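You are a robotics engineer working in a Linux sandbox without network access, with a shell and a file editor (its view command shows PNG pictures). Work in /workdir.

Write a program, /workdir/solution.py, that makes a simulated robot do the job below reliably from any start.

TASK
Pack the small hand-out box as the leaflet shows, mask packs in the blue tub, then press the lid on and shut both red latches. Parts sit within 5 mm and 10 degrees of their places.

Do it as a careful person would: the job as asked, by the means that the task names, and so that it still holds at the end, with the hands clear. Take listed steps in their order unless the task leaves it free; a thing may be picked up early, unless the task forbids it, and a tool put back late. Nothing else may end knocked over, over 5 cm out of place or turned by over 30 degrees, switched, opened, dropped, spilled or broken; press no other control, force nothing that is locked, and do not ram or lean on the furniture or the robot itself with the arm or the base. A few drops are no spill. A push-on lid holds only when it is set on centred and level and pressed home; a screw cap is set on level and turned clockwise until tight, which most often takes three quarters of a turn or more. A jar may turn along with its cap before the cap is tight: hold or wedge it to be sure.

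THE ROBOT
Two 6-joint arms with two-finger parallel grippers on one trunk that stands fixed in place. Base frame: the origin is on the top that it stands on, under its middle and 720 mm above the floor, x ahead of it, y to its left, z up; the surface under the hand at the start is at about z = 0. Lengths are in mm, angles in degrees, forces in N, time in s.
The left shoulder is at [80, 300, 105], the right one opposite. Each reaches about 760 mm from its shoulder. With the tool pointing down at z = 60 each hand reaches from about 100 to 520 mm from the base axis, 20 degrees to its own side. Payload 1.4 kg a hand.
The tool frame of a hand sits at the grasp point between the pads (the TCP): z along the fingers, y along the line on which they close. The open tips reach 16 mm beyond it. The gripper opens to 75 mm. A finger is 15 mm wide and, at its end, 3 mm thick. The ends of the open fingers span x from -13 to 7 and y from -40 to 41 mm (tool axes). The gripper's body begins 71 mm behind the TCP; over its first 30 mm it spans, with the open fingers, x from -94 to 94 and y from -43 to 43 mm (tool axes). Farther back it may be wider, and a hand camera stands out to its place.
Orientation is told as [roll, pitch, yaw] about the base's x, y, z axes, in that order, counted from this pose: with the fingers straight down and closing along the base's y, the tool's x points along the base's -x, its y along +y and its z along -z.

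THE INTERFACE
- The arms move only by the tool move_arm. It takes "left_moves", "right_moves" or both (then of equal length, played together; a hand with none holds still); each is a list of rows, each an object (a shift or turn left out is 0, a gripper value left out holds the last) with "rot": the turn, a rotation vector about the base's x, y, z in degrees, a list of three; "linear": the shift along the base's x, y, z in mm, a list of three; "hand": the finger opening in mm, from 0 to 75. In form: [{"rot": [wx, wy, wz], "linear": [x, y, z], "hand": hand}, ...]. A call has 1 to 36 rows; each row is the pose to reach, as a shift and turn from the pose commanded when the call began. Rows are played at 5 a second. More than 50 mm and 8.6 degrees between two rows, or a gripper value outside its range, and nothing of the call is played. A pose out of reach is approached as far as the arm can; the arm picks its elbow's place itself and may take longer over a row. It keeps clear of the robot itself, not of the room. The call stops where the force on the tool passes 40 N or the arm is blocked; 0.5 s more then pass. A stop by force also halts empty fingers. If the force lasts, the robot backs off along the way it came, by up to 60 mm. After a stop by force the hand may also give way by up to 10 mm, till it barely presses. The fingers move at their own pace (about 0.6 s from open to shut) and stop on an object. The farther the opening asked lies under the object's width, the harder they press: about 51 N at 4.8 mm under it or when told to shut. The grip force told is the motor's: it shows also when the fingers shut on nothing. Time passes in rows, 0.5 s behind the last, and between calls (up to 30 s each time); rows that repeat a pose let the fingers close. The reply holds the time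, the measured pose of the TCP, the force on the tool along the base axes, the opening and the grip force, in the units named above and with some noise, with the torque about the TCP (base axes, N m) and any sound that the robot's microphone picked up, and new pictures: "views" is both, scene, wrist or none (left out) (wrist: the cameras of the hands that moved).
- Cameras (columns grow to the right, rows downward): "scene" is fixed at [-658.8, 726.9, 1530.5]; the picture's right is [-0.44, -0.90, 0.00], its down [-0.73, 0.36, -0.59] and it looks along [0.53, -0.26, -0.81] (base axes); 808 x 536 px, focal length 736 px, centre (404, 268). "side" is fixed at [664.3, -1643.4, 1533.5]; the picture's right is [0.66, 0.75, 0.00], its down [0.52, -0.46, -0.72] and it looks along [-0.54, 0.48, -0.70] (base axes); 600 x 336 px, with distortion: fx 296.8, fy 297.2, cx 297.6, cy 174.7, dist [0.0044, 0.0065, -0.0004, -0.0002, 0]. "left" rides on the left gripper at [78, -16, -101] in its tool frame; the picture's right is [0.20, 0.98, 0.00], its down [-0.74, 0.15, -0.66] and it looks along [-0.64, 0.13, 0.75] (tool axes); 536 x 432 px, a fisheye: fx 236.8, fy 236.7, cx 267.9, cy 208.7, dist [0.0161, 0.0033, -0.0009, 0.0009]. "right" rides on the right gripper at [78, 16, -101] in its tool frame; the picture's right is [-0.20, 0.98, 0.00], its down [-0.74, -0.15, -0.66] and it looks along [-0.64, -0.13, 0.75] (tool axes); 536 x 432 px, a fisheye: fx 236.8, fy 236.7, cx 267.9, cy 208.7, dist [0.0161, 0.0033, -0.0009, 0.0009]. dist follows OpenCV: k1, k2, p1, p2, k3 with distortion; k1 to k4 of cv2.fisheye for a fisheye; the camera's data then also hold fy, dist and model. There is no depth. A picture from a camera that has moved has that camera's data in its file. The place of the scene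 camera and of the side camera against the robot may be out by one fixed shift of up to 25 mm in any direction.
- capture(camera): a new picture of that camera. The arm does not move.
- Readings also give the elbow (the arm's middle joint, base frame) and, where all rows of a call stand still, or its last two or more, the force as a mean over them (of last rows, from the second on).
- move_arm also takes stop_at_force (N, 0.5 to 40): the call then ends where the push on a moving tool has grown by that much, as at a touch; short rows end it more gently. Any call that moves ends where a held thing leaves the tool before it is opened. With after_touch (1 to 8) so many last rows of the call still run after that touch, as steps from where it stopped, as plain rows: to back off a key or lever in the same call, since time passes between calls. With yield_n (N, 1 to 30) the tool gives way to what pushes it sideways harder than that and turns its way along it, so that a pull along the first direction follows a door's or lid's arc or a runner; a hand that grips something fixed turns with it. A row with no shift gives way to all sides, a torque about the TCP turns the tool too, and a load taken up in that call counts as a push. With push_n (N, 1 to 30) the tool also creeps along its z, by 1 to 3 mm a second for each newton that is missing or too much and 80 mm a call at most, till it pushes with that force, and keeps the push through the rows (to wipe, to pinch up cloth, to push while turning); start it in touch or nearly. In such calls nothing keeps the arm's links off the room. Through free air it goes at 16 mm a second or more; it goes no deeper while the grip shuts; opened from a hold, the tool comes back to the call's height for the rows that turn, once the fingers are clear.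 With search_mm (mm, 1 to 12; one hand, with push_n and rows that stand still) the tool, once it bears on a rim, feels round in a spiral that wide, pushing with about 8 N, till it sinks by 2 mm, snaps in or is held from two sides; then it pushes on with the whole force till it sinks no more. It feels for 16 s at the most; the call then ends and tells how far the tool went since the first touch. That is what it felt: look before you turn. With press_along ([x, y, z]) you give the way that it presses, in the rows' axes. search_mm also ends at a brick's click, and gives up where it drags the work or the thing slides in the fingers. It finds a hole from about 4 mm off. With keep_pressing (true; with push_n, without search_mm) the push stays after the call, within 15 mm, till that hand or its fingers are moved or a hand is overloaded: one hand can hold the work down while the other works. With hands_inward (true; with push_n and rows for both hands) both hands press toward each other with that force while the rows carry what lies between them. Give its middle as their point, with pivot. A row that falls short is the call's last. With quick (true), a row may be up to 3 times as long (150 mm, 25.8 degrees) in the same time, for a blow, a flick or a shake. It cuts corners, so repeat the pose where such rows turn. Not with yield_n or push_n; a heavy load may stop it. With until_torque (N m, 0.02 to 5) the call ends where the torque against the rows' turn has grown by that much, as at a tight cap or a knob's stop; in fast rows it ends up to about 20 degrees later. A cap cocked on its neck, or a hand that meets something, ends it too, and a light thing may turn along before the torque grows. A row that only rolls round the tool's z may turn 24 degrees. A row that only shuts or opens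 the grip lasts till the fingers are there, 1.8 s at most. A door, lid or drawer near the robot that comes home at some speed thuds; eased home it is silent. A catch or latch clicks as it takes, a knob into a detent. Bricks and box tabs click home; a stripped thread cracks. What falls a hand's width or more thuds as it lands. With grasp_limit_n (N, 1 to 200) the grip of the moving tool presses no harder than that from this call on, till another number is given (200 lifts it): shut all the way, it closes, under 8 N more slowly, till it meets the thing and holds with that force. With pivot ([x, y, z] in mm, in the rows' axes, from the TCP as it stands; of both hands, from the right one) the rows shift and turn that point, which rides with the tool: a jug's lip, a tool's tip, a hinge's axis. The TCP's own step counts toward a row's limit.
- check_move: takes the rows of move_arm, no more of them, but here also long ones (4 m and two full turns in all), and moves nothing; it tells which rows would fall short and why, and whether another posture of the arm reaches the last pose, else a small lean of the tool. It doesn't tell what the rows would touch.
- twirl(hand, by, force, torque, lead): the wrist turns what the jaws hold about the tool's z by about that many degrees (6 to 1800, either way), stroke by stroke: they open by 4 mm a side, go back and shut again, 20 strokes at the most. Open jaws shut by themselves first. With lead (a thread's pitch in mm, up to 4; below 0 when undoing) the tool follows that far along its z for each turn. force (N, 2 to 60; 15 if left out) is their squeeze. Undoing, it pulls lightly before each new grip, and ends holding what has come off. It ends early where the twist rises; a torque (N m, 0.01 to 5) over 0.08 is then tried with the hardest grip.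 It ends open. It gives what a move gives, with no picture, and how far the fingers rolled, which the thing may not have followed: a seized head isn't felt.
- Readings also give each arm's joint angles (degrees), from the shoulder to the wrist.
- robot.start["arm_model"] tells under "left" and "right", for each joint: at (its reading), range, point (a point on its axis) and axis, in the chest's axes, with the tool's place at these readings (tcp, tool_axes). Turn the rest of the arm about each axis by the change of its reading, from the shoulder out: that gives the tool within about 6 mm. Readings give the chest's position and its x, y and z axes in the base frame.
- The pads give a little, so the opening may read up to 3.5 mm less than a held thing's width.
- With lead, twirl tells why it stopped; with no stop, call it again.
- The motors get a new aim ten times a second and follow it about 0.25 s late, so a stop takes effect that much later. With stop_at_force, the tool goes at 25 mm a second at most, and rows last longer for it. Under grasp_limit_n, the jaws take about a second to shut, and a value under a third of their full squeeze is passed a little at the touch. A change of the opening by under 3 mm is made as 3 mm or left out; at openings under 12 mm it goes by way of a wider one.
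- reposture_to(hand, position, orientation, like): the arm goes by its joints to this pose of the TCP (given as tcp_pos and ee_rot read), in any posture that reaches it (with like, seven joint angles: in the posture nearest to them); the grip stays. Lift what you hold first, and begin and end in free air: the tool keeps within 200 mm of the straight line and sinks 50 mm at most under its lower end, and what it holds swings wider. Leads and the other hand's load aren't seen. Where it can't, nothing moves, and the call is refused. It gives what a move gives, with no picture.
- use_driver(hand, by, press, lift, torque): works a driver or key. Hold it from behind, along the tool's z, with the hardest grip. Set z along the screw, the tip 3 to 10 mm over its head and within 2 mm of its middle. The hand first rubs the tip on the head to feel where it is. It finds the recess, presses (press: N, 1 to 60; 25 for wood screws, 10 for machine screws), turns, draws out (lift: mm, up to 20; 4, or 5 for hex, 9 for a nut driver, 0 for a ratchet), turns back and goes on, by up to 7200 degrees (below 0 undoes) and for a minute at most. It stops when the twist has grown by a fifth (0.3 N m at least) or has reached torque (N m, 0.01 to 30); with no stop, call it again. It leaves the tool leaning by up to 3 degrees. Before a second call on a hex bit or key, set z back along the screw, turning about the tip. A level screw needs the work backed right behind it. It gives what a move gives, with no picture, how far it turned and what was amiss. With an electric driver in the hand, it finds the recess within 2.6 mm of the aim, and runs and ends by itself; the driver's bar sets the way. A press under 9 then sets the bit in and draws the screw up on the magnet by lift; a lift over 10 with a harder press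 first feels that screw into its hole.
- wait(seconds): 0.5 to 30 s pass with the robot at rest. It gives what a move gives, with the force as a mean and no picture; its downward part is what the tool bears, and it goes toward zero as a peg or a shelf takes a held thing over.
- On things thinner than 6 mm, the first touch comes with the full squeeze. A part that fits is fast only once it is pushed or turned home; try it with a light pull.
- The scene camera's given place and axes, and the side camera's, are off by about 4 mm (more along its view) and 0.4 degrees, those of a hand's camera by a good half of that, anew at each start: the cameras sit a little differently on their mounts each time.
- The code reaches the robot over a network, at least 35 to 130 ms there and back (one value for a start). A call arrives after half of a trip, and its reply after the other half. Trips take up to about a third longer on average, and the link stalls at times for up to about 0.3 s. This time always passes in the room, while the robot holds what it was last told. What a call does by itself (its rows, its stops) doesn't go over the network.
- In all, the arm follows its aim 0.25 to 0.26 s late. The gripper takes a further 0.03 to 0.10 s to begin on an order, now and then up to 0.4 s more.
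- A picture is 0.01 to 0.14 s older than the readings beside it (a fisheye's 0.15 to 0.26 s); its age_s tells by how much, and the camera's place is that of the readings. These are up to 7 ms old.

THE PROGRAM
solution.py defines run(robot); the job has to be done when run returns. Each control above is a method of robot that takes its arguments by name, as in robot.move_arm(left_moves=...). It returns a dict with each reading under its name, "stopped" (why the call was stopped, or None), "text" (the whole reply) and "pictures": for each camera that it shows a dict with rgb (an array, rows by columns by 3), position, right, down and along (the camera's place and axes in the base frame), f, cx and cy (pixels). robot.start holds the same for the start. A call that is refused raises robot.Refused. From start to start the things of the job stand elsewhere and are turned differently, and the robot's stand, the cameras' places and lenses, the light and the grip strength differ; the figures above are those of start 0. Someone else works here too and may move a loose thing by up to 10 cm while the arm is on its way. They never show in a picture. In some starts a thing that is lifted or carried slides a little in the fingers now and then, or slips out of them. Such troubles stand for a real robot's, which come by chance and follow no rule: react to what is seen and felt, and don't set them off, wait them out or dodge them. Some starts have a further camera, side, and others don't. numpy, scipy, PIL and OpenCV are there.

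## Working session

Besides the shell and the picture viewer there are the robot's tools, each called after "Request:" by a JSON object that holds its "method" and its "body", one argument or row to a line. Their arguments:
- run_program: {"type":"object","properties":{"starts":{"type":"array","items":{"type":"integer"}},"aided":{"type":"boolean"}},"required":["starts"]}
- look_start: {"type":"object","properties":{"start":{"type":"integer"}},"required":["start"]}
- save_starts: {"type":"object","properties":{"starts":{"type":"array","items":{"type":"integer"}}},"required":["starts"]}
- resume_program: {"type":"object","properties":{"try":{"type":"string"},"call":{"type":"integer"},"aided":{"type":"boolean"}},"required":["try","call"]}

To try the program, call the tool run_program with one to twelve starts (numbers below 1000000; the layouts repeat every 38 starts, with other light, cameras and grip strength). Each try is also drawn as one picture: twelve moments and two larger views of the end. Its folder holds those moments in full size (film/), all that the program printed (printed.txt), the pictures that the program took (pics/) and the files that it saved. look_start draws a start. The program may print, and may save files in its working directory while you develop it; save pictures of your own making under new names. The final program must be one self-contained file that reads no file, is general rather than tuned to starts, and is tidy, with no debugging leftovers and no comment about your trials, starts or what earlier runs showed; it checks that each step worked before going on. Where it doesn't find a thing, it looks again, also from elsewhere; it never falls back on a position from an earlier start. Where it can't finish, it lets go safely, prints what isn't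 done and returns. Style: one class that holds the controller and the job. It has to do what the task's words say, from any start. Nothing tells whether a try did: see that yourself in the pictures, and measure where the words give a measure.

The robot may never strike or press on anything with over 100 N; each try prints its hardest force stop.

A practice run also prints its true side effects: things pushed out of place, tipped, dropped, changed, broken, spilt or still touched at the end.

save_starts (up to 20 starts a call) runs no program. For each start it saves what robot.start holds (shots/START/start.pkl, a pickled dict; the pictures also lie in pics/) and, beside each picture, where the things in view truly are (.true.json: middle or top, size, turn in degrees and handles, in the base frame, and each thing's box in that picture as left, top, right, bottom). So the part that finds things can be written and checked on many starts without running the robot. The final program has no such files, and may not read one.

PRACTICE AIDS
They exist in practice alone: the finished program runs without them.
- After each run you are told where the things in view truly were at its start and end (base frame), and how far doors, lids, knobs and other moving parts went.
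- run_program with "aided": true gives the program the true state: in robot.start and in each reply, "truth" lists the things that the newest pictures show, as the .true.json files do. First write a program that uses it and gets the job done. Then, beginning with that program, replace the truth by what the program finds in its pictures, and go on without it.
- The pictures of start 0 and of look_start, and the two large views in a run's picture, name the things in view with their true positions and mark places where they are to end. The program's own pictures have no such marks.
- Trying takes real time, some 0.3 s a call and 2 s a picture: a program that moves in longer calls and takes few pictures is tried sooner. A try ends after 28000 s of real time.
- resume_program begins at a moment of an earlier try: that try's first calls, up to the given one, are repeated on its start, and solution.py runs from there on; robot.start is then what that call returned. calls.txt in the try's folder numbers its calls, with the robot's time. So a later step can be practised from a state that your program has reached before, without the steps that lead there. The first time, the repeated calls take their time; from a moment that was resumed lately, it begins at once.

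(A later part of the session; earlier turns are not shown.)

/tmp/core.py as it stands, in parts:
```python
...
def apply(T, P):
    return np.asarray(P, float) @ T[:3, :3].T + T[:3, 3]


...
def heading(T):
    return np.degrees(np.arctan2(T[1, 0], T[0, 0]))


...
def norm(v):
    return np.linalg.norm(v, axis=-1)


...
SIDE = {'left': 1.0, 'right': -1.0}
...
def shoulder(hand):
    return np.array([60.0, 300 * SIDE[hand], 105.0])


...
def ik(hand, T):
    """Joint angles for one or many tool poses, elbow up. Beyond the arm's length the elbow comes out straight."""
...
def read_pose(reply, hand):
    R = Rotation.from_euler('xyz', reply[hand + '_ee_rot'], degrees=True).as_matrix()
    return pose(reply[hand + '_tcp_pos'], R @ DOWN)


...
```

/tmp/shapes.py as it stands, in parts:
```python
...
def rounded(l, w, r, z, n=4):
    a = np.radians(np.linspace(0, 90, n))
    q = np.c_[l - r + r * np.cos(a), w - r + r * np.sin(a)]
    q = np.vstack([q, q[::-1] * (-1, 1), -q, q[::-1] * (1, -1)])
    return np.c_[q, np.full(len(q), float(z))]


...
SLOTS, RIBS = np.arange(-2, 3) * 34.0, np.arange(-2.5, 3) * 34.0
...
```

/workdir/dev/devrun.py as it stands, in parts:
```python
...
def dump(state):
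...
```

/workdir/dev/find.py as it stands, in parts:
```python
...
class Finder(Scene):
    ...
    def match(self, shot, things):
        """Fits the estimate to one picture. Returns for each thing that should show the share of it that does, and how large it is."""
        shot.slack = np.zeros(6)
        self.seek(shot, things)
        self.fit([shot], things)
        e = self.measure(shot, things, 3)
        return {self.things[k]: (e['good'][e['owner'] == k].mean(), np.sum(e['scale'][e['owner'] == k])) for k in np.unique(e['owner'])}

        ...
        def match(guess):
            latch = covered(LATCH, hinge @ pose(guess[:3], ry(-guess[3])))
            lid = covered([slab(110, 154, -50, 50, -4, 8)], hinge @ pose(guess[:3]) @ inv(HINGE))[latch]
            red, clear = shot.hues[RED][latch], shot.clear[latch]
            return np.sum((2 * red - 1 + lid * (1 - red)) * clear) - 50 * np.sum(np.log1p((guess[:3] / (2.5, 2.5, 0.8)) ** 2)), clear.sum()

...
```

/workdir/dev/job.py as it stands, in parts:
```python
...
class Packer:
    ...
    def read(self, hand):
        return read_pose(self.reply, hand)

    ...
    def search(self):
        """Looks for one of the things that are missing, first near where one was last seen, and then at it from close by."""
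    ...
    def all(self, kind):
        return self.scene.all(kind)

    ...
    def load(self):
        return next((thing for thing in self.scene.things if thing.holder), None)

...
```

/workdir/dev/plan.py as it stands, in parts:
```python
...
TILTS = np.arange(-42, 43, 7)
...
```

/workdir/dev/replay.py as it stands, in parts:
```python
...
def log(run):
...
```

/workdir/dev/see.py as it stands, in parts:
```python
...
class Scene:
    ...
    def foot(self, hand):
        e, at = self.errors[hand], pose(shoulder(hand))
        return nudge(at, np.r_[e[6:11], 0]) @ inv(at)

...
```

View /workdir/v/a.png

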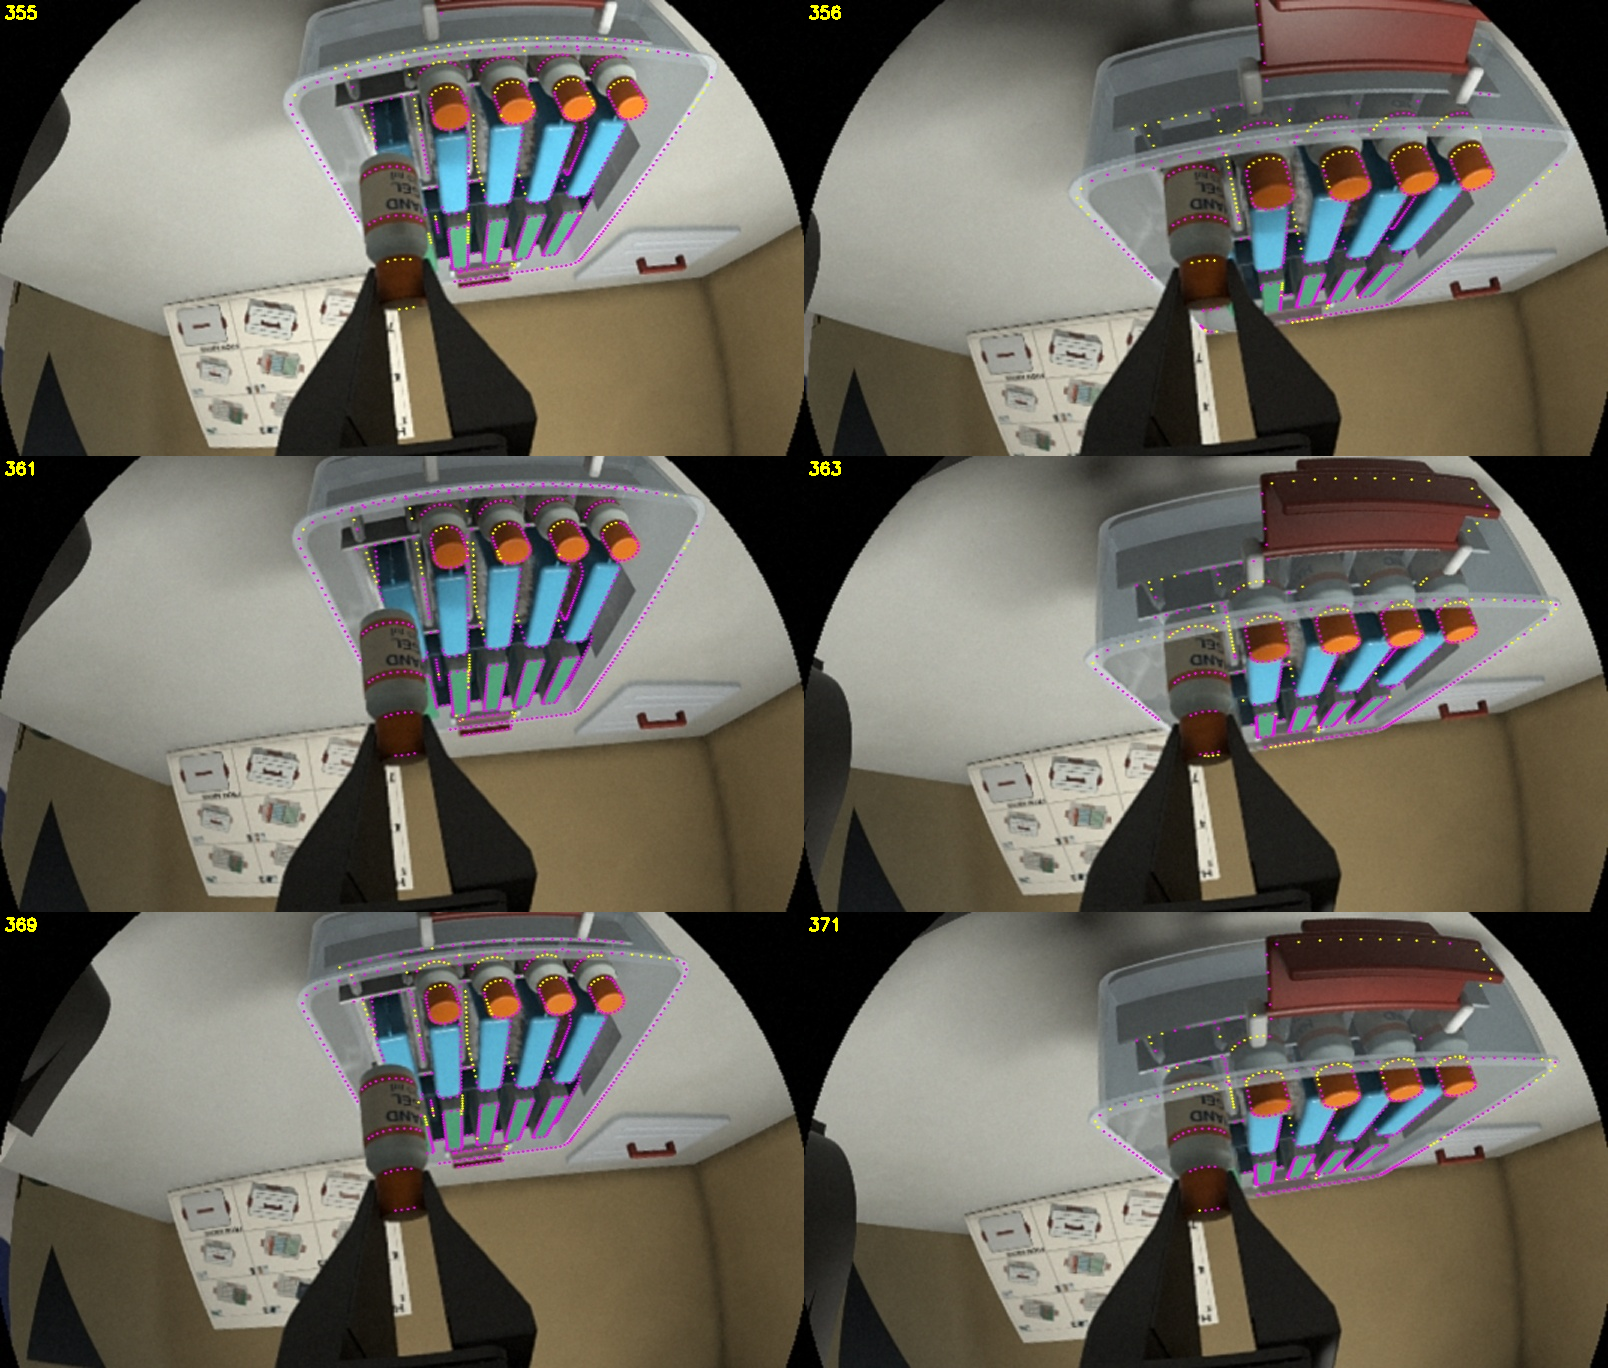

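```bash
cd /workdir/dev; cat > t64.py <<'E'
from replay import *
import re
rows=[]
for d in sorted(glob.glob('/workdir/runs/0[34]*')):
    name=d.split('/')[-1]
    if name[:3]<'033' or not os.path.exists(d+'/notes.txt'): continue
    L=open(d+'/notes.txt').read().split('\n'); cur=None
    for l in L:
        m=re.match(r'(\d+) \d+ ==== (mask|wipes|bottle|tub|lid) (left|right) ([\d.]+) lean (-?\d+) at \[(.*?)\] \[(.*?)\] -> \[(.*?)\]',l)
        if '====' in l:
            cur=None
            if m and m[2] in ('bottle','mask') and float(m[8].split()[2])>2:
                cur=dict(run=name,call=int(m[1]),kind=m[2],hand=m[3],cost=float(m[4]),slants=0,bad=False,place=m[8]); rows.append(cur)
        elif cur:
            if 'slant' in l: cur['slants']+=1
            if 'would not go in' in l: cur['bad']=True
            if 'in hand' in l and cur['slants']==1 and 'down' not in cur: cur['look']=int(l.split()[0])
            if ' line ' in l and cur['slants']==1 and 'down' not in cur: cur['line']=np.array(re.search(r'\[(.*?)\]',l)[1].split(),float); cur['lcall']=int(l.split()[0])
            if ' down ' in l and 'down' not in cur: cur['down']=np.array(re.search(r'\[(.*?)\]',l)[1].split(),float); cur['dcall']=int(l.split()[0])
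out=[]
logs={}
for r in rows:
    if 'down' not in r or 'look' not in r: continue
    try: st=load(f"/workdir/runs/{r['run']}/snap/{r['look']:03d}.pkl")
    except Exception as e: continue
    t=next((t for t in st['scene'].things if t.holder and t.grip),None)
    if not t: continue
    if r['run'] not in logs: logs={r['run']:log(r['run'])}
    Lg=logs[r['run']]
    r['tilt']=t.grip.tilt; r['q']=ik(r['hand'],read_pose(Lg[r['dcall']][2],r['hand'])); r['q0']=ik(r['hand'],read_pose(Lg[r['lcall']][2],r['hand']))
    r['T']=read_pose(Lg[r['dcall']][2],r['hand'])
    out.append(r)
pickle.dump(out,open('/tmp/ins.pkl','wb'))
for kind in ('bottle','mask'):
  for tilt in TILTS:
    r=[x for x in out if x['kind']==kind and x['tilt']==tilt]
    if r: print(kind,tilt,len(r),'retry',sum(x['slants']>1 or x['bad'] for x in r),'dev',np.round(np.percentile([norm(x['down'][:2]) for x in r],[50,90,100]),1))
for x in out:
    if x['slants']>1 or x['bad']: print(x['run'],x['call'],x['kind'],x['hand'],x['tilt'],x['q0'].round(),(x['q']-x['q0']).round(1),'line',x['line'][:3],'down',x['down'])
E
python3 t64.py | cut -c1-230
```

```text
bottle -42 4 retry 1 dev [1.5 4.5 5.7]
bottle -35 16 retry 1 dev [1.1 2.9 5.4]
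bottle -28 28 retry 3 dev [0.8 3.  3.9]
bottle -21 38 retry 0 dev [0.7 1.6 2.5]
bottle -14 92 retry 1 dev [0.6 1.3 5.4]
bottle -7 26 retry 0 dev [0.6 1.4 2. ]
bottle 14 4 retry 3 dev [3.  3.8 3.8]
bottle 21 2 retry 1 dev [1.7 2.9 3.1]
mask -42 1 retry 0 dev [0.5 0.5 0.5]
mask -35 1 retry 0 dev [0.9 0.9 0.9]
mask -28 9 retry 1 dev [1.4 2.4 2.5]
mask -21 10 retry 0 dev [0.9 1.5 1.5]
mask -14 40 retry 2 dev [0.9 1.5 4.1]
mask -7 104 retry 0 dev [0.7 1.3 3.3]
mask 0 75 retry 0 dev [0.7 1.6 3.1]
mask 7 3 retry 0 dev [1.2 1.4 1.5]
mask 14 1 retry 1 dev [4.6 4.6 4.6]
033_start73 218 bottle right -14 [ 70.  29.  67.  79. 103.  73.] [-0.3  0.9 -1.4  0.9 -0.2 -0.1] line [ 2.1 -1.2 23.2] down [ 5.3  0.9 56.5  0.9 -1.4 -0.2]
034_start71 231 bottle left -42 [ 34.   2. 117.  18.  93.  -1.] [-0.1  0.4  1.7 -3.   0.7 -0.3] line [ 0.4 -0.5  0. ] down [ 5.7  0.7 26.2 -0.  -1.4  0.3]
035_start114 291 bottle left 21 [ -2.  -6. 124.  83.  90.  -3.] [ 0.2  1.   2.5 -1.8  0.4  0.1] line [ 3.3 -0.1 -1.2] down [-3.   0.9 15.2  0.4  0.6 -0.2]
035_start114 354 bottle left 14 [ 28. -22. 132.  80. 100. -51.] [ 0.   0.1  0.4 -0.   0.6 -0. ] line [ 0.7  0.4 -0. ] down [ 0.   3.6 26.2  0.9  0.2 -0.2]
036_start127 105 mask left -14 [  5. -23. 126.  74.  76. -82.] [-0.3  0.5  2.5 -2.6  0.8  0. ] line [-0.3 -0.9 -0.5] down [ 0.1  2.5 34.2  0.5  0.2  0.3]
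038_start131 235 bottle right -28 [ 33.  10. 100.  48. 109.  37.] [ 0.1  0.   1.4 -1.8  0.1  0. ] line [ 0.8 -0.1  0.3] down [ 1.6  0.5 27.2  0.1 -0.4 -0.1]
038_start134 226 bottle right -28 [ 47.  36.  62.  59.  72. -30.] [ 0.1 -0.   2.  -1.5 -0.3  0. ] line [-0.   0.8  0.9] down [-2.2  0.8 23.2  0.1  0.4  0.4]
040_start148 95 mask left 14 [  66.   48.   44.   85.  104. -113.] [ 0.2 -0.7  4.8 -2.8  1.   0.1] line [ 0.3 -0.7  0.1] down [ 0.3  4.6 34.6  1.2 -0.5 -0.3]
040_start148 115 mask right -14 [32.  8. 99. 57. 95. 27.] [ 0.2  0.3  2.2 -1.8  0.1 -0. ] line [ 0.3  0.3 -0.3] down [-2.5 -0.4 31.2 -0.2  0.5  0.1]
040_start148 349 bottle right -35 [ 71. -33. 135.  57. 120.  57.] [-0.1 -0.9  2.6 -2.9  1.   0. ] line [0.6 0.1 0.8] down [ 5.2  1.3 24.4  0.9 -1.1 -0.5]
040_start152 84 mask left -28 [ 29.  -2. 108.  61.  68. -60.] [-0.1  0.2  3.3 -3.8 -0.4  0.8] line [ 0.3  0.  -0.3] down [ 0.4 -1.3 31.8 -0.4 -0.   0.4]
040_start152 270 bottle left 14 [ 30. -24. 133.  82.  98. -46.] [ 0.2  0.   1.4 -0.9  0.4  0.1] line [-0.8 -0.7 -0.1] down [-3.5  1.6 26.   0.4  1.  -0.2]
040_start152 297 bottle left 14 [ 33. -24. 132.  83.  98. -41.] [-0.4 -0.1  1.9 -1.8  0.1  0. ] line [ 0.2  0.1 -0.6] down [-0.9  2.2 24.2  0.4  0.3 -0. ]
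040_start154 232 bottle right -28 [ 34.  10. 101.  41. 101.  30.] [ 0.1  0.1  1.4 -2.3  0.  -0.5] line [ 0.  -0.3 -0.1] down [ 2.6  1.7 27.2  0.3 -0.8  0.1]
```

```bash
cd /workdir; for d in runs/0[234]*; do [ -f $d/notes.txt ] || continue; grep -q injected $d/notes.txt && continue; awk -v d=${d#runs/} '/====/{p=$0} /SLIPPED/{s=$0; getline; print d, "|", p, "|", s}' $d/notes.txt | sed 's/lean.*\] \[\([^]]*\)\] ->/from [\1] ->/' | cut -c1-175; done; sed -n 215,320p dev/solution_039.txt
```

```text
020_start9 | 32 115 ==== tub left 4.0 from [130.9 561.9] -> [-79.   0.   4.]  | 39 132 SLIPPED tub [186.3 547.1 128.8] set()
027_start42 | 152 461 ==== wipes right 2.4 from [ 482.8 -411.1] -> [33.3 68.   4. ]  | 159 481 SLIPPED wipes [ 486.7 -333.6  145.4] set()
027_start42 | 182 587 ==== wipes right 3.5 from [ 535.1 -195.8] -> [33.3 68.   4. ]  | 191 614 SLIPPED wipes [377.  -29.5 151.1] set()
028_start42 | 164 502 ==== wipes right 3.6 from [ 535.2 -196. ] -> [33.3 68.   4. ]  | 172 527 SLIPPED wipes [387.6 -36.7 150.2] set()
029_start51 | 143 464 ==== wipes left 2.7 from [496.9  46.3] -> [33.3  0.   4. ]  | 151 489 SLIPPED wipes [466.   78.5 160.1] set()
033_start71 | 130 428 ==== wipes right 2.6 from [ 417.1 -306.7] -> [ 33.3 -68.    4. ]  | 138 451 SLIPPED wipes [ 420.6 -298.5  137.1] set()
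033_start71 | 334 1064 ==== lid left 4.6 from [517. 525.] -> [-0.  -0.  70.2]  | 341 1082 SLIPPED lid [510.1 509.1 139.3] set()
035_start117 | 154 474 ==== wipes right 2.4 from [ 405.  -564.7] -> [ 33.3 -68.    4. ]  | 161 493 SLIPPED wipes [ 416.4 -551.4  143.1] set()
036_start122 | 161 514 ==== wipes right 2.7 from [518.5 -78.9] -> [33.3 68.   4. ]  | 169 534 SLIPPED wipes [502.2 -55.6 147.5] set()
036_start123 | 114 392 ==== wipes right 1.4 from [ 266.1 -451.8] -> [33.3 34.   4. ]  | 121 411 SLIPPED wipes [ 319.6 -355.4  144.8] set()
036_start127 | 44 163 ==== mask left 1.5 from [214.1 440.5] -> [0. 0. 3.]  | 51 182 SLIPPED mask [226.5 432.1 140.1] set()
038_start132 | 60 202 ==== mask left 2.3 from [280. 198.] -> [ -0. -34.   3.]  | 67 221 SLIPPED mask [350.6  85.2 182.8] {'thud', 'heard'}
038_start132 | 115 375 ==== wipes right 1.4 from [ 391.7 -373.8] -> [33.3 34.   4. ]  | 122 392 SLIPPED wipes [ 386.1 -332.5  142.2] {'thud', 'heard'}
038_start132 | 142 461 ==== wipes right 2.1 from [ 227.6 -343.1] -> [33.3  0.   4. ]  | 149 479 SLIPPED wipes [ 253.5 -311.7  148.2] {'thud', 'heard'}
038_start132 | 236 760 ==== pass 4.2 [17.  0. 47.] -0.2 [264.   47.9 159. ] [-0.4  0.5  0.8] | 238 764 SLIPPED wipes [ 436.1 -267.1  110.9] {'thud', 'heard'}
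038_start136 | 113 358 ==== wipes right 2.0 from [ 432.5 -324.7] -> [33.3  0.   4. ]  | 120 376 SLIPPED wipes [ 432.  -291.6  144.5] set()
040_start148 | 248 785 ==== wipes right 2.5 from [ 487.7 -227.1] -> [ 33.3 -68.    4. ]  | 255 804 SLIPPED wipes [ 490.3 -222.   139.4] set()
OPEN_LATCH = np.array([[x, s * y, z] for x, y, z in ((158, 33.8, 59), (184.5, 33.8, 51.7), (190, 29.6, 68.3)) for s in (1, -1)])
# The slots of a row, and the ribs between them.
SLOTS, RIBS = np.arange(-2, 3) * 34.0, np.arange(-2.5, 3) * 34.0
# What the cameras see of each kind, in its own frame.
MARKS = {
    'box': [line(2.3, rounded(146.7, 105, 13.8, 73.9), (146.7, 91.2, 73.9)),
            *[line(1.5, (x, -92, 28.2), (x, 92, 28.2)) for x in (-20.6, 87.2, 119.3)],
            *[line(3.5, (-12, y, 19.8), (78, y, 19.8)) for y in RIBS],
            *[line(2.5, (95, y, 23.3), (111, y, 23.3)) for y in RIBS],
            *[outline(RED, OPEN_LATCH * (s, 1, 1)) for s in (1, -1)]],
    'tub': [outline(DARK, rounded(55.5, 94.5, 6, 41.9), rounded(52.9, 92.4, 6, 0)),
            *[line(4, (-40, y, 18), (40, y, 18)) for y in RIBS]],
    'mask': [outline(GREEN, rounded(49.6, 8.5, 0.1, 56, 2)),
             *[outline(BLUE, corners(slab(-22.7, 22.7, y, y, 20.2, 41.9)), facing=(0, 1, 0)) for y in (-9, 9)],
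             *[outline(GREEN, corners(slab(-48.6, 48.6, y, y, 1.8, 14.5)), facing=(0, 1, 0)) for y in (-9, 9)]],
    'wipes': [outline(BLUE, *[rounded(45.7 - i, 10 - i, 4.5 - i, z, 3) for i, z in ((4, 0), (0, 4), (0, 53.5), (4, 57.5))]),
              *[outline(ORANGE, rounded(30.2, 16.7, 6, y, 3)[:, [0, 2, 1]] + (0, 0, 28.6), facing=(0, 1, 0)) for y in (-10.5, 10.5)]],
    'bottle': [outline(ORANGE, ring(8.7, 50.5), ring(8.7, 65.4)),
               *[line(1.8, ring(13.1, z), (13.1, 0, z), colour=ORANGE, facing=(1, 1, 0)) for z in (9.9, 34)]],
    'lid': [outline(RED, pebble(slab(-60.5, 60.5, -8.7, 8.7, 26.3, 36), 2.3)),
            *[outline(RED, pebble(slab(s * 49.8, s * 59.9, -8.4, 8.4, 8.2, 29.3), 1)) for s in (1, -1)],
            *[outline(LIGHT, corners(slab(-121.8, 121.8, y - 7.6, y + 7.6, 8, 8))) for y in (-76.6, -40.8, 40.8, 76.6)]],
    'fingers': [(DARK, -1.0, np.array([(5.1, -18.9, -42), (3.5, -6.3, -9), (4.3, -1.9, 16),
                                       (4.3, 1.9, 16), (3.5, 6.3, -9), (5.1, 18.9, -42)]), None)],
}
# The blocks that each kind is made of: those that hide what is behind them, and those that are seen through.
SOLIDS = {
    'box': [slab(-22, -19, -97, 97, 0, 28), slab(85.7, 88.7, -97, 97, 0, 28), slab(117.8, 120.8, -97, 97, 0, 28),
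            *[slab(-20, 120, y - 3.5, y + 3.5, 0, 22) for y in RIBS], slab(157, 191, -35, 35, 51, 70), slab(-191, -157, -35, 35, 51, 70)],
    'tub': [slab(-56, -52, -95, 95, 0, 44), slab(52, 56, -95, 95, 0, 44), slab(-56, 56, -95, -91, 0, 44), slab(-56, 56, 91, 95, 0, 44),
            *[slab(-53, 53, y - 4.5, y + 4.5, 0, 19) for y in RIBS]],
    'mask': [slab(-50, 50, -9, 9, 0, 56)],
    'wipes': [slab(-44.5, 44.5, -10.5, 10.5, 0, 56), slab(-50, 50, -0.7, 0.7, 0, 56)],
    'bottle': [slab(-12, 12, -12, 12, 0, 45), slab(-8.5, 8.5, -8.5, 8.5, 45, 66)],
    'lid': [slab(-59, 59, -7.5, 7.5, 27, 35), slab(-59, -51, -7.5, 7.5, 8, 27), slab(51, 59, -7.5, 7.5, 8, 27)],
    'fingers': [slab(0, 0, 0, 0, 0, 0)],
}
CLEAR_SOLIDS = {
    'box': [slab(-150, -141, -107, 107, 0, 75), slab(141, 150, -107, 107, 0, 75),
            slab(-150, 150, -107, -99, 0, 75), slab(-150, 150, 99, 107, 0, 75)],
    'lid': [slab(-153, 153, -111, 111, 0, 7)],
}
BOUNDS = {kind: np.array([np.min(SOLIDS[kind] + CLEAR_SOLIDS.get(kind, []), (0, 1)), np.max(SOLIDS[kind] + CLEAR_SOLIDS.get(kind, []), (0, 1))])
          for kind in SOLIDS}
BOUNDS['box'] = slab(-150, 150, -107, 107, 0, 75)
MIDDLE = {kind: bounds.mean(0) for kind, bounds in BOUNDS.items()}
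# A finger's sections: place along the tool, back edge, thickness.
FINGER = ((16.5, -10, 2.8), (-9, -31, 7), (-38, -65, 18), (-54, -94, 24))


def finger(width, side, part):
    """Corners of one of the three convex pieces of a finger, in tool axes."""
    return np.array([[x, side * (width / 2 + y), z] for z, back, thick in FINGER[part:part + 2]
                     for x in (7.5, back) for y in (0, thick)])


def limbs(hand, tool):
    """The parts of an arm with its tool at a pose, each as a pose and blocks."""
    q = ik(hand, tool)
    points, R = chain(hand, q)[0], rz(-SIDE[hand] * q[0])
    return [(pose(points[1], R @ ry(q[1])), [slab(-45, 45, -50, 50, -45, 305)]),
            (pose(points[2], R @ ry(q[1] + q[2] - 90)), [slab(-40, 285, -45, 45, -20, 100)]),
            (tool, [slab(-32, 10, -38, 38, -20, 2), slab(-70, 10, -50, 50, -60, -20),
                    slab(-100, 100, -50, 50, -130, -60), slab(-95, 5, -50, 50, -260, -130)])]


# ---------------------------------------------------------------- pictures

ROWS = 304


def hull(V, eye):
    """Those of the points V that make their outline as seen from eye, in order."""
    d = unit(V.mean(0) - eye)
    u = unit(np.cross(d, (0.31, 0.52, 0.8)))
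    Q = (V - eye) @ np.column_stack([u, np.cross(d, u), d])
    order = cv2.convexHull((1000 * Q[:, :2] / np.maximum(Q[:, 2:], 1)).astype(np.float32), returnPoints=False).ravel()
    return np.r_[order, order[0]]


def spread(V, order, step):
    """Evenly spaced places along a polyline: the two ends of each one's segment and its share of it."""
    a, b = order[:-1], order[1:]
    length = norm(V[b] - V[a])
    run = np.r_[0, np.cumsum(length)]
    n = max(1, int(run[-1] / step))
    s = (np.arange(n) + 0.5) * run[-1] / n
    k = np.searchsorted(run, s) - 1
    return a[k], b[k], ((s - run[k]) / length[k])[:, None]


def sample(image, uv):
    uv = uv.astype(np.float32)
    if uv.ndim == 2:
        return sample(image, uv[:, None])[:, 0]
    return cv2.remap(image, uv[..., 0], uv[..., 1], cv2.INTER_LINEAR, borderMode=cv2.BORDER_CONSTANT)


def behind(eye, P, T, blocks, spare):
    """For each point and each of the blocks at T: whether the block hides it, with so much to spare."""
    start = apply(inv(T), eye)
    ray = apply(inv(T), P) - start + 1e-6
    ends = (np.array(blocks)[None] - start) / ray[:, None, None]
    enter, leave = ends.min(2).max(2), ends.max(2).min(2)
    return (enter < leave) & (enter > 0) & (enter < (1 - spare / norm(ray))[:, None])
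```

```bash
cd /workdir/dev; cat > t65.py <<'E'
from replay import *
seen={}
for d in sorted(glob.glob('/workdir/runs/0[34]*')):
    name=d.split('/')[-1]
    if name[:3]<'032': continue
    f=sorted(glob.glob(d+'/ck/*.pkl'))
    f=[x for x in f if 15<int(os.path.basename(x)[:3])<26]
    if not f: continue
    sc=load(f[0])['scene']; box=sc.all('box')[0]
    P=apply(box.T,np.vstack([a+(b-a)*np.linspace(0,1,12)[:,None] for V in [rounded(153,111,16,70,4)] for a,b in zip(V,np.roll(V,1,0))]))
    d=[norm((P-apply(sc.foot(h),shoulder(h)))[:,:2]).min() for h in SIDE]
    B=apply(box.T,[(103.2,y,0) for y in SLOTS]+[(-79,y,0) for y in SLOTS])
    b=[norm((B-shoulder(h))[:,:2]).min() for h in SIDE]
    n=int(name.split('start')[1])
    seen.setdefault(n%38,[]).append((n,box.T[:2,3].round().tolist(),round(heading(box.T)),round(min(d)),round(norm(P[:,:2]).min()),round(min(b))))
for k in sorted(seen,key=lambda k:seen[k][0][3]): print(k,seen[k])
E
python3 t65.py | cut -c1-200 | head -40; cat build.py; grep -n "#D" job.py | head -50 | cut -c1-140
```

```text
0 [(114, [240.0, 212.0], 91, 62, 149, 110), (152, [238.0, 210.0], 91, 62, 147, 109)]
35 [(73, [295.0, 158.0], 179, 85, 154, 152), (149, [296.0, 157.0], 179, 86, 154, 153)]
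25 [(63, [259.0, -111.0], 177, 91, 110, 156)]
28 [(66, [229.0, 82.0], 87, 97, 114, 154)]
7 [(121, [264.0, 143.0], 94, 97, 161, 142)]
29 [(67, [266.0, 90.0], 92, 105, 158, 173)]
32 [(70, [259.0, 132.0], 87, 106, 142, 149), (70, [257.0, 136.0], 88, 106, 140, 145), (146, [263.0, 134.0], 87, 106, 145, 153)]
31 [(69, [237.0, 58.0], 85, 111, 120, 178), (145, [234.0, 60.0], 85, 111, 117, 175)]
19 [(133, [265.0, 140.0], -95, 113, 143, 162)]
18 [(132, [285.0, -107.0], 178, 118, 136, 175)]
5 [(119, [246.0, -65.0], 11, 119, 77, 195), (119, [245.0, -65.0], 12, 118, 76, 195)]
12 [(126, [294.0, 112.0], -80, 119, 197, 196), (126, [295.0, 114.0], -80, 119, 199, 196)]
10 [(124, [285.0, 181.0], -96, 121, 169, 169), (124, [278.0, 183.0], -96, 121, 164, 161)]
11 [(125, [296.0, 148.0], -85, 124, 197, 180), (125, [294.0, 149.0], -85, 124, 195, 178)]
30 [(68, [288.0, 100.0], -89, 126, 179, 200)]
23 [(137, [298.0, 217.0], -90, 127, 202, 170)]
13 [(127, [315.0, 213.0], -88, 129, 221, 184)]
34 [(72, [265.0, -58.0], -177, 132, 109, 199), (148, [261.0, -58.0], -176, 131, 104, 197)]
6 [(120, [305.0, 114.0], -87, 134, 200, 205)]
1 [(115, [302.0, 94.0], -18, 135, 133, 221), (153, [305.0, 97.0], -18, 136, 137, 223)]
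8 [(122, [303.0, 113.0], -93, 144, 186, 207)]
21 [(135, [343.0, 202.0], -90, 144, 241, 215)]
27 [(65, [324.0, 224.0], -89, 145, 230, 194)]
24 [(62, [281.0, 52.0], -9, 160, 117, 228)]
33 [(71, [333.0, 192.0], -91, 161, 226, 208), (71, [335.0, 192.0], -92, 160, 227, 211), (147, [335.0, 191.0], -92, 161, 227, 211)]
4 [(118, [253.0, 17.0], 102, 161, 140, 222)]
20 [(134, [322.0, 190.0], -98, 162, 203, 206)]
22 [(136, [252.0, -27.0], 4, 166, 97, 232)]
26 [(64, [312.0, 72.0], -104, 172, 176, 245)]
14 [(128, [361.0, 303.0], -90, 172, 297, 247)]
37 [(75, [274.0, 21.0], 81, 174, 156, 234), (151, [275.0, 22.0], 80, 174, 157, 233)]
3 [(117, [278.0, 6.0], -85, 175, 166, 254)]
16 [(130, [314.0, 126.0], -105, 183, 173, 223)]
9 [(123, [242.0, -4.0], 178, 190, 89, 244)]
15 [(129, [365.0, 127.0], -94, 190, 245, 258), (129, [299.0, 172.0], -95, 126, 182, 184)]
2 [(116, [324.0, -3.0], -84, 210, 211, 279), (154, [320.0, -2.0], -84, 211, 207, 277)]
17 [(131, [336.0, -9.0], -99, 219, 222, 278)]
36 [(74, [339.0, -1.0], -87, 228, 227, 289), (150, [337.0, -1.0], -87, 228, 225, 288)]
import re, sys, os
seen = set()
def load(name):
    if name in seen: return ''
    seen.add(name)
    out = []
    for line in open(f'/workdir/dev/{name}.py'):
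        m = re.match(r'from (\w+) import \*', line)
        out.append(load(m.group(1)) if m and os.path.exists(f'/workdir/dev/{m.group(1)}.py') else line)
    return ''.join(out)
text = load(sys.argv[1])
if sys.argv[1] == 'final':
    text = open('/workdir/dev/head.txt').read() + ''.join(l for l in text.splitlines(True) if not l.rstrip().endswith('#D'))
    text = re.sub(r'\n{3,}(?=    )', '\n\n', text)
    text = re.sub(r'\n+(?=# -{20})', '\n\n\n', text)
open('/workdir/solution.py', 'w').write(text)
65:    def note(self, *what):  #D
66:        self.robot.write('%d %.0f' % (self.robot.calls, self.reply['t']), *[np.round(w, 1) if isinstance(w, (np.ndarray, float)) else w f
113:            if short:  #D
114:                self.note('stop', str(self.reply['stopped'] or [r for k, r in self.reply.items() if 'reach' in k])[:85], gap(self.read(h
126:            self.note('SLIPPED', thing.kind, self.tool(hand)[:3, 3], self.heard)  #D
184:            self.note('   line', off)  #D
210:            self.note('   press', force, deeper, self.force(hand) - rest, gap(self.read(hand), start))  #D
235:        self.note('look', shot.slack, ' '.join('%s%.2f/%d' % (t.kind[:2] + '*' * bool(t.holder), *s) for t, s in shot.shares.items() if 
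236:        self.robot.looked(self, shot)  #D
278:        self.note('survey', scene.wall, *[(t.kind, t.T[:2, 3].round().tolist(), round(heading(t.T))) for t in scene.things])  #D
302:                self.note('spot', kind, [(round(float(f[0]), 2), round(float(f[2]), 2), round(f[3])) for f in self.scene.found], 'none' 
307:                self.note('spot close', kind, len(close), [(round(float(f[0]), 2), round(float(f[2]), 2), round(f[3])) for f in self.sce
310:                    self.robot.found(self, close)  #D
372:        self.note('   over', gap(self.tool(hand), goal(clear + 6)))  #D
377:            self.note('   at', off)  #D
389:        self.note('grip', self.width(hand), self.reply[hand + '_gripper_force'])  #D
400:        was = thing.T  #D
405:        self.note('   in hand', gap(thing.T, was), self.width(hand), 'SLID' * slid)  #D
425:        self.note('   over', gap(self.tool(hand) @ thing.T, goal(0) @ thing.T))  #D
432:            self.note('   down', to, gap(self.tool(hand) @ thing.T, goal(0) @ thing.T))  #D
450:        self.note('   slant', end, angle)  #D
456:            self.note('   leant', gap(self.tool(hand) @ thing.T, goal(end, angle, 0)(entry - 16) @ thing.T))  #D
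459:            self.note('   leant', gap(self.tool(hand) @ thing.T, goal(end, 0, 0)(inside(angle)) @ thing.T))  #D
497:                self.note('   lid at', radius, gap(self.tool(hand) @ lid.T, goal(0) @ lid.T))  #D
535:            self.note('NOT SEEN', shot.tried)  #D
542:        self.note('rests', shift, turn, thing.packed, shot.tried)  #D
543:        self.robot.looked(self, shot)  #D
568:        self.note('==== pass', carry.cost, *([] if carry.grip is None else [carry.grip.at, carry.grip.G[0, 2], carry.place[:3, 3], carry
601:        self.note('dragged', gap(T, carry.place @ carry.turn))  #D
618:            self.note('==== pick', carry.thing.kind, carry.hand, carry.cost, 'lean', carry.lean, 'at', carry.grip.at, carry.grip.G[:3, 2
624:        self.note('====', kind, carry.hand, carry.cost, 'lean', carry.lean, 'at', carry.grip.at, carry.thing.T[:2, 3], '->', place[:3, 3
642:        self.note('latch', angle, (inv(expected) @ hinge)[:3, 3], share)  #D
660:        self.note('   swung', overhang(R), hinge[:3, :3].T @ gap(self.tool(hand), end)[:3], self.force(hand))  #D
667:        self.note('==== latch', hand, hinge[:2, 3])  #D
685:            self.note('   touch', hinge[:3, :3].T @ gap(self.tool(hand), goal(0))[:3])  #D
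696:        self.note('==== room', carry.hand, carry.cost, gap(carry.place, lid.T))  #D
755:            self.note('SETBACK', why)  #D
761:            self.robot.checkpoint(self)  #D
764:        self.robot.checkpoint(self)  #D
```

```bash
cd /workdir; cp -r dev /tmp/dev_bak9; sed -n 835,1012p dev/solution_039.txt; cat dev/ed.py
```

```text
    """A scene that can also find its things."""

    def richest(self, shots, things):
        for shot in shots:
            self.aim(shot)
        counts = [np.sum(self.edges(shot, things)['scale']) for shot in shots]
        return [shots[i] for i in np.argsort(counts)[::-1] if counts[i] > 0]

    def all(self, kind):
        return [thing for thing in self.things if thing.kind == kind]

    def kit(self):
        """The box and all that is packed in it."""
        return self.all('box') + [thing for thing in self.things if thing.packed]

    def shaken(self, by=1.0):
        """Allows that the box has been nudged, with all that is in it."""
        self.loosen(self.kit(), np.multiply(by, (1, 1, 0, 0, 0, 0.3)), self.kit()[0].T[:3, 3])

    def find_wall(self, shots):
        """Finds where the tan wall rises at the table's left end."""
        grid = np.moveaxis(np.mgrid[100:700:20, 600:1101:5], 0, -1)
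        tan = plan_view(shots, [ramp(shot.maps[ORANGE], 0.1, 0.3) for shot in shots], 0, grid=grid)
        self.wall = grid[0, np.argmax(np.r_[np.percentile(tan, 70, 0)[:-1], 1] > 0.5), 1]

    def find_box(self, shots):
        """Finds the box, and with it the greater part of the arms' errors. Tells whether it did."""
        before, tried, box = self.state(), [(0.4, None)], self.all('box')[0]
        for _, T in box_places(shots):
            for turn in (0, 180):
                move = T @ flat(0, 0, turn) @ inv(box.T)
                for thing in self.kit():
                    thing.T = move @ thing.T
                self.shaken(15)
                loose, good = self.cov.copy(), self.richest(shots, [box])[:8]
                for shot in good:
                    shot.slack = np.zeros(6)
                    self.seek(shot, [box])
                    if shot is good[0]:
                        self.seek(shot, [box])
                    self.fit([shot], [box], (5, 4, 3), keep=self.support([shot], box)[0] > 0.4)
                self.cov = loose
                self.fit(good, [box], (4, 3), keep=False)
                tried.append((self.support(good, box)[0], self.state()) if good else tried[0])
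                self.restore(before)
            if max(score for score, _ in tried) > 0.6:
                break
        state = max(tried, key=lambda found: found[0])[1]
        self.restore(state or before)
        for shot in shots:
            shot.slack = np.zeros(6)
            self.aim(shot)
        return state is not None

    def clashes(self, thing):
        """Whether a thing would share table room with another."""
        low, high = thing.bounds
        points = apply(thing.T, low + (high - low) * (0.12 + 0.19 * np.indices((5, 5, 5)).reshape(3, -1).T))
        for other in self.things:
            if other is not thing and not other.holder:
                at = apply(inv(other.T), points)
                if np.all((at > other.bounds[0]) & (at < other.bounds[1]), 1).any():
                    return True
        return False

    def find(self, shots, kind, level=0.0):
        """Adds the things of a kind that are still missing, as far as the shots show them standing at a level."""
        missing, found = COUNTS[kind] - len(self.all(kind)), []
        colour, z, length, width = TOPS[kind]
        for score, T in patch_places(shots, colour, z + level, length, width, 3 * COUNTS[kind] + 2) if missing else []:
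            before = self.state()
            thing = self.add(kind, raised(T, level), STANDING / (2, 2, 1, 1, 1, 2))
            good = [] if self.clashes(thing) else self.richest(shots, [thing])[:5]
            if good:
                slack = [shot.slack for shot in good]
                self.fit(good, [thing], (6, 4, 3), keep=False)
                found.append((score + self.support(good, thing)[0], thing.T))
                for shot, old in zip(good, slack):
                    shot.slack = old
            self.restore(before)
        for score, T in sorted(found, key=lambda f: -f[0]):
            if missing and score > 1.2:
                thing = self.add(kind, T)
                if self.clashes(thing):
                    self.remove(thing)
                else:
                    missing -= 1
        for shot in shots:
            self.aim(shot)

    def news(self, shot):
        """For each colour, how much each pixel speaks for a thing that isn't known yet."""
        self.aim(shot)
        sketch, eye = np.zeros(shot.clear.shape, np.uint8), shot.T[:3, 3]
        for thing in sorted(self.things, key=lambda t: (t.kind not in ('box', 'tub'), -norm(t.T[:3, 3] - eye))):
            for colour, V, facing in coloured(thing.kind):
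                if not thing.holder and (not facing or np.max((V * facing) @ apply(inv(thing.T), eye)) > 0):
                    shot.paint(sketch, apply(thing.T, V), BLUE if colour == DARK else colour)
        new = np.zeros((LIGHT,) + sketch.shape, np.float32)
        warm = cv2.morphologyEx(shot.maps[ORANGE].clip(0), cv2.MORPH_TOPHAT, np.ones((41, 41), np.uint8))
        for colour, hue in {**shot.hues, ORANGE: ramp(warm, 0.02, 0.3) * (1 - shot.hues[RED])}.items():
            known = cv2.dilate(np.uint8(sketch == (BLUE if colour == DARK else colour)), np.ones((7, 7), np.uint8))
            new[colour] = np.minimum(hue - 0.25, 1 - known) * shot.clear
        return new

    def underneath(self, P):
        """How high the known things stand under each of the points."""
        tops = np.zeros(len(P))
        for thing in self.things:
            if not thing.holder:
                at = apply(inv(thing.T), P * (1, 1, 0) + thing.middle() * UP)
                over = np.all((at > thing.bounds[0] - 15) & (at < thing.bounds[1] + 15), 1)
                tops = np.maximum(tops, over * thing.top())
        return tops

    def tumble(self, shots, news, kind, seed):
        """The pose that looks most like the shots, of all in which a thing rests with a coloured part near the point seed."""
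        rng, points, middle = np.random.default_rng(0), skin(kind), MIDDLE[kind]
        turn = Rotation.concatenate([Rotation.random(1500, rng), Rotation.from_euler('xz', np.c_[
            rng.choice((0, 90), 900), rng.uniform(0, 360, 900)], degrees=True)])
        at = seed + rng.normal(size=(2400, 3)) * (4, 4, 8) + turn.apply(middle - points[rng.integers(len(points), size=2400), :3])
        for width in 0.7 ** np.arange(9):
            Ts = np.tile(np.eye(4), (len(at), 1, 1))
            Ts[:, :3, :3] = turn.as_matrix()
            lowest = at[:, 2] + carried(Ts, corners(BOUNDS[kind]) - middle)[..., 2].min(1)
            at[:, 2] += np.clip(lowest, -3, self.underneath(at) + 2) - lowest
            Ts[:, :3, 3] = at - turn.apply(middle)
            scores = likeness(shots, news, points, Ts)
            best = np.argsort(-scores)[:30]
            k, steps = np.tile(best, 20), rng.normal(size=(600, 6)) * width * (np.arange(600) >= 30)[:, None]
            turn, at = Rotation.from_rotvec(steps[:, 3:] * 20, degrees=True) * turn[k], at[k] + steps[:, :3] * 9
        return scores[best[0]], Ts[best[0]]

    def spot(self, shots, kind):
        """The pose of a thing of a kind that isn't known yet, however it lies, or None if the shots show no such thing."""
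        news, colours, seeds, found = [self.news(shot) for shot in shots], list({part[0] for part in coloured(kind)}), [], [(0, None)]
        for z in range(14, 100, 14):
            view = cv2.GaussianBlur(plan_view(shots, [new[colours].max(0).clip(0) for new in news], z), (0, 0), 2)
            seeds += [(score, T[:3, 3] + UP * z) for score, T in peaks([view], [0], 60, 9, 0.1)]
        seeds = [s for s in seeds if sum(shot.sees(shot.project(s[1][None]))[0] for shot in shots) > 1]
        while seeds and len(found) < 5:
            strength, seed = max(seeds, key=lambda s: s[0])
            score, T = self.tumble(shots, news, kind, seed)
            seeds = [s for s in seeds if norm((s[1] - seed)[:2]) > 45]
            thing = self.add(kind, T)
            good = self.richest(shots, [thing])
            self.snap(good, thing, pivoted(T, thing.middle()) * (3, 3, 3, 5, 5, 5))
            share = self.support(good, thing)[0] if len(good) > 1 else 0
            found.append((score * share * (share > 0.5), thing.T))
            self.remove(thing)
        return max(found, key=lambda f: f[0])[1]

    def topsy_turvy(self, shots, pack):
        """Whether a wipes pack is the other way up, with the bold line on its label below the middle.
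        If the label can't be read, the pack is taken to be right side up."""
        lead = 0
        for shot in shots:
            eye = unit(apply(inv(pack.T), shot.T[:3, 3]) - MIDDLE['wipes'])
            P = apply(pack.T, [(x, 10.5 * np.sign(eye[1]), 28.6 + z) for z in (-13, -6.5, 6.5, 13) for x in range(-21, 22, 2)])
            uv = shot.project(P)
            if abs(eye[1]) > 0.4 and shot.sees(uv).all() and not self.hidden(shot, P, np.full(len(P), self.things.index(pack))).any():
                lead += np.log(sample(shot.rgb, uv)[:, 0].reshape(4, -1).mean(1) + 1) @ (0.5, -1, 1, -0.5)
        return lead > 0.06 * pack.T[2, 2]

    def enter(self, shots, kind, T):
        """Adds a thing that the shots show near T."""
        thing = self.add(kind, T, np.full(6, 0.1))
        self.loosen([thing], (3, 3, 3, 4, 4, 4), thing.middle())
        self.fit(shots, self.things)
        if kind == 'wipes' and self.topsy_turvy(shots, thing):
            thing.T = thing.T @ pose((0, 0, 57), rx(180))
            self.doubt(thing, np.full(6, 1.0), anew=True)
        rest = laid(kind, thing.T)
        ends = [(x, 0, z) for x in thing.bounds[:, 0] * (kind != 'bottle') for z in thing.bounds[:, 2]]
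        if np.abs(apply(thing.T, ends) - apply(rest, ends))[:, 2].max() < 5.5:
            thing.T = rest
            self.doubt(thing, STANDING / 3, anew=True)
        return thing
def sub(f,a,b,n=1):
    s=open(f).read(); assert s.count(a)>=1,(f,a); assert n!=1 or s.count(a)==1,(f,a,s.count(a)); open(f,'w').write(s.replace(a,b))
def between(f,a,b,new):
    s=open(f).read(); i=s.index(a); j=s.index(b,i) if b else len(s); open(f,'w').write(s[:i]+new+s[j:])
```

```bash
cd /workdir/dev; grep -n "^def turns" -A3 *.py | head -8; grep -ln "^SOLIDS = " *.py; grep -ln "^GRIPS = " *.py;  grep -ln "def shaken" *.py; sed -n 512,528p job.py; sed -n 586,604p job.py; sed -n 686,702p job.py; sed -n 748,775p job.py
```

```text
plan.py:67:def turns(kind):
plan.py-68-    """The turns that leave a thing looking the same."""
plan.py-69-    return np.array([flat(0, 0, a) for a in range(0, 360, 15 if kind == 'bottle' else 180)])
plan.py-70-
shapes.py
plan.py
find.py
            self.come_over(hand, thing, goal, 10)
        self.lower(hand, thing, goal, -4, 8, (0, 1, 5))
        self.let_go(hand, thing, [raised(laid(thing.kind, self.tool(hand) @ thing.T), place[2, 3] if frame else 0)])

    def let_go(self, hand, thing, guesses):
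        """Opens the hand a little, lifts it off to one side and sees in which of the guessed poses the thing has come to rest."""
        scene = self.scene
        scene.release(thing, self.tool(hand), (2, 2, 1.5, 2, 1.5, 2))
        self.fingers(hand, thing.grip.thickness + 2 * (10 if thing.kind == 'lid' else RELEASE))
        way = scene.climb(hand, self.tool(hand), self.bulk(hand), 35)
        asides = np.array([scene.eased(hand, pose(y * way[-1][:3, 1] * (1, 1, 0) + 10 * UP) @ way[-1]) for y in (-80, 80)])
        self.go(hand, way[1:] + [asides[np.argmin(scene.visit_costs(hand, asides, Room([]), 30, 0))]], look=True)
        self.scene.shaken()
        self.judge(hand, thing, guesses)

    def judge(self, hand, thing, guesses):
        """Finds from the newest picture how a thing rests, and whether that is in its place."""
            self.park(giver)
            self.mind_load(carry.hand)
            scene.loosen([carry.thing], (1.5, 0.2, 1, 0.3, 3, 0.3), apply(carry.thing.T, carry.grip.at))

    def drag(self, carry, squeeze):
        """Slides a thing over the table."""
        hand, thing = carry.hand, carry.thing
        if not self.reach(carry):
            return
        self.fingers(hand, 0, grasp_limit_n=squeeze)
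        hold = inv(thing.T) @ self.tool(hand)
        d = gap(carry.place @ carry.turn, thing.T)
        self.go(hand, [raised(nudge(thing.T, d * f), 1) @ hold for f in np.linspace(0.1, 1, 10)], 0.35)
        self.glide(hand, carry.place @ carry.turn @ hold)
        T = self.tool(hand) @ inv(hold)
        self.note('dragged', gap(T, carry.place @ carry.turn))  #D
        self.fingers(hand, self.scene.opening(thing, carry.grip, carry.lean) + 4)
        thing.T = flat(*T[:2, 3], heading(T), thing.T[2, 3])
        self.scene.doubt(thing, STANDING / 2, anew=True)
            self.press(hand, -0.42 * hinge[:3, 0], rest, 'click')
            self.lift(hand, 20, look=True)
            angle = self.sight(hand, lid, turn)[1]
        return 'click' in self.heard and (angle or 0) > 62

    def shift_box(self, carry):
        """Slides the closed box by the bar on its lid."""
        if carry.cost == np.inf:
            raise Setback('the bar on the lid is out of reach')
        lid = carry.thing
        self.note('==== room', carry.hand, carry.cost, gap(carry.place, lid.T))  #D
        lid.tries[carry.hand] += 1
        try:
            self.drag(carry, SQUEEZE['lid'])
        finally:
            lid.T = lid.T @ inv(carry.turn)

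        else:
            self.advance(kind)

    def attempt(self, action, *args):
        try:
            action(*args)
        except (Setback, self.robot.Refused) as why:
            self.note('SETBACK', why)  #D
            print('Setback:', why)

    def run(self):
        steps = Counter()
        while self.missing() and steps[len(self.missing())] < PATIENCE and self.hindrances < HINDRANCES:
            self.robot.checkpoint(self)  #D
            steps[len(self.missing())] += 1
            self.attempt(self.step)
        self.robot.checkpoint(self)  #D
        if self.load():
            self.attempt(self.set_aside, self.load())
        for hand in SIDE:
            self.attempt(self.park, hand)
        print('Not done: ' + ', '.join(self.missing()) if self.missing() else 'The box is packed and shut.')
```

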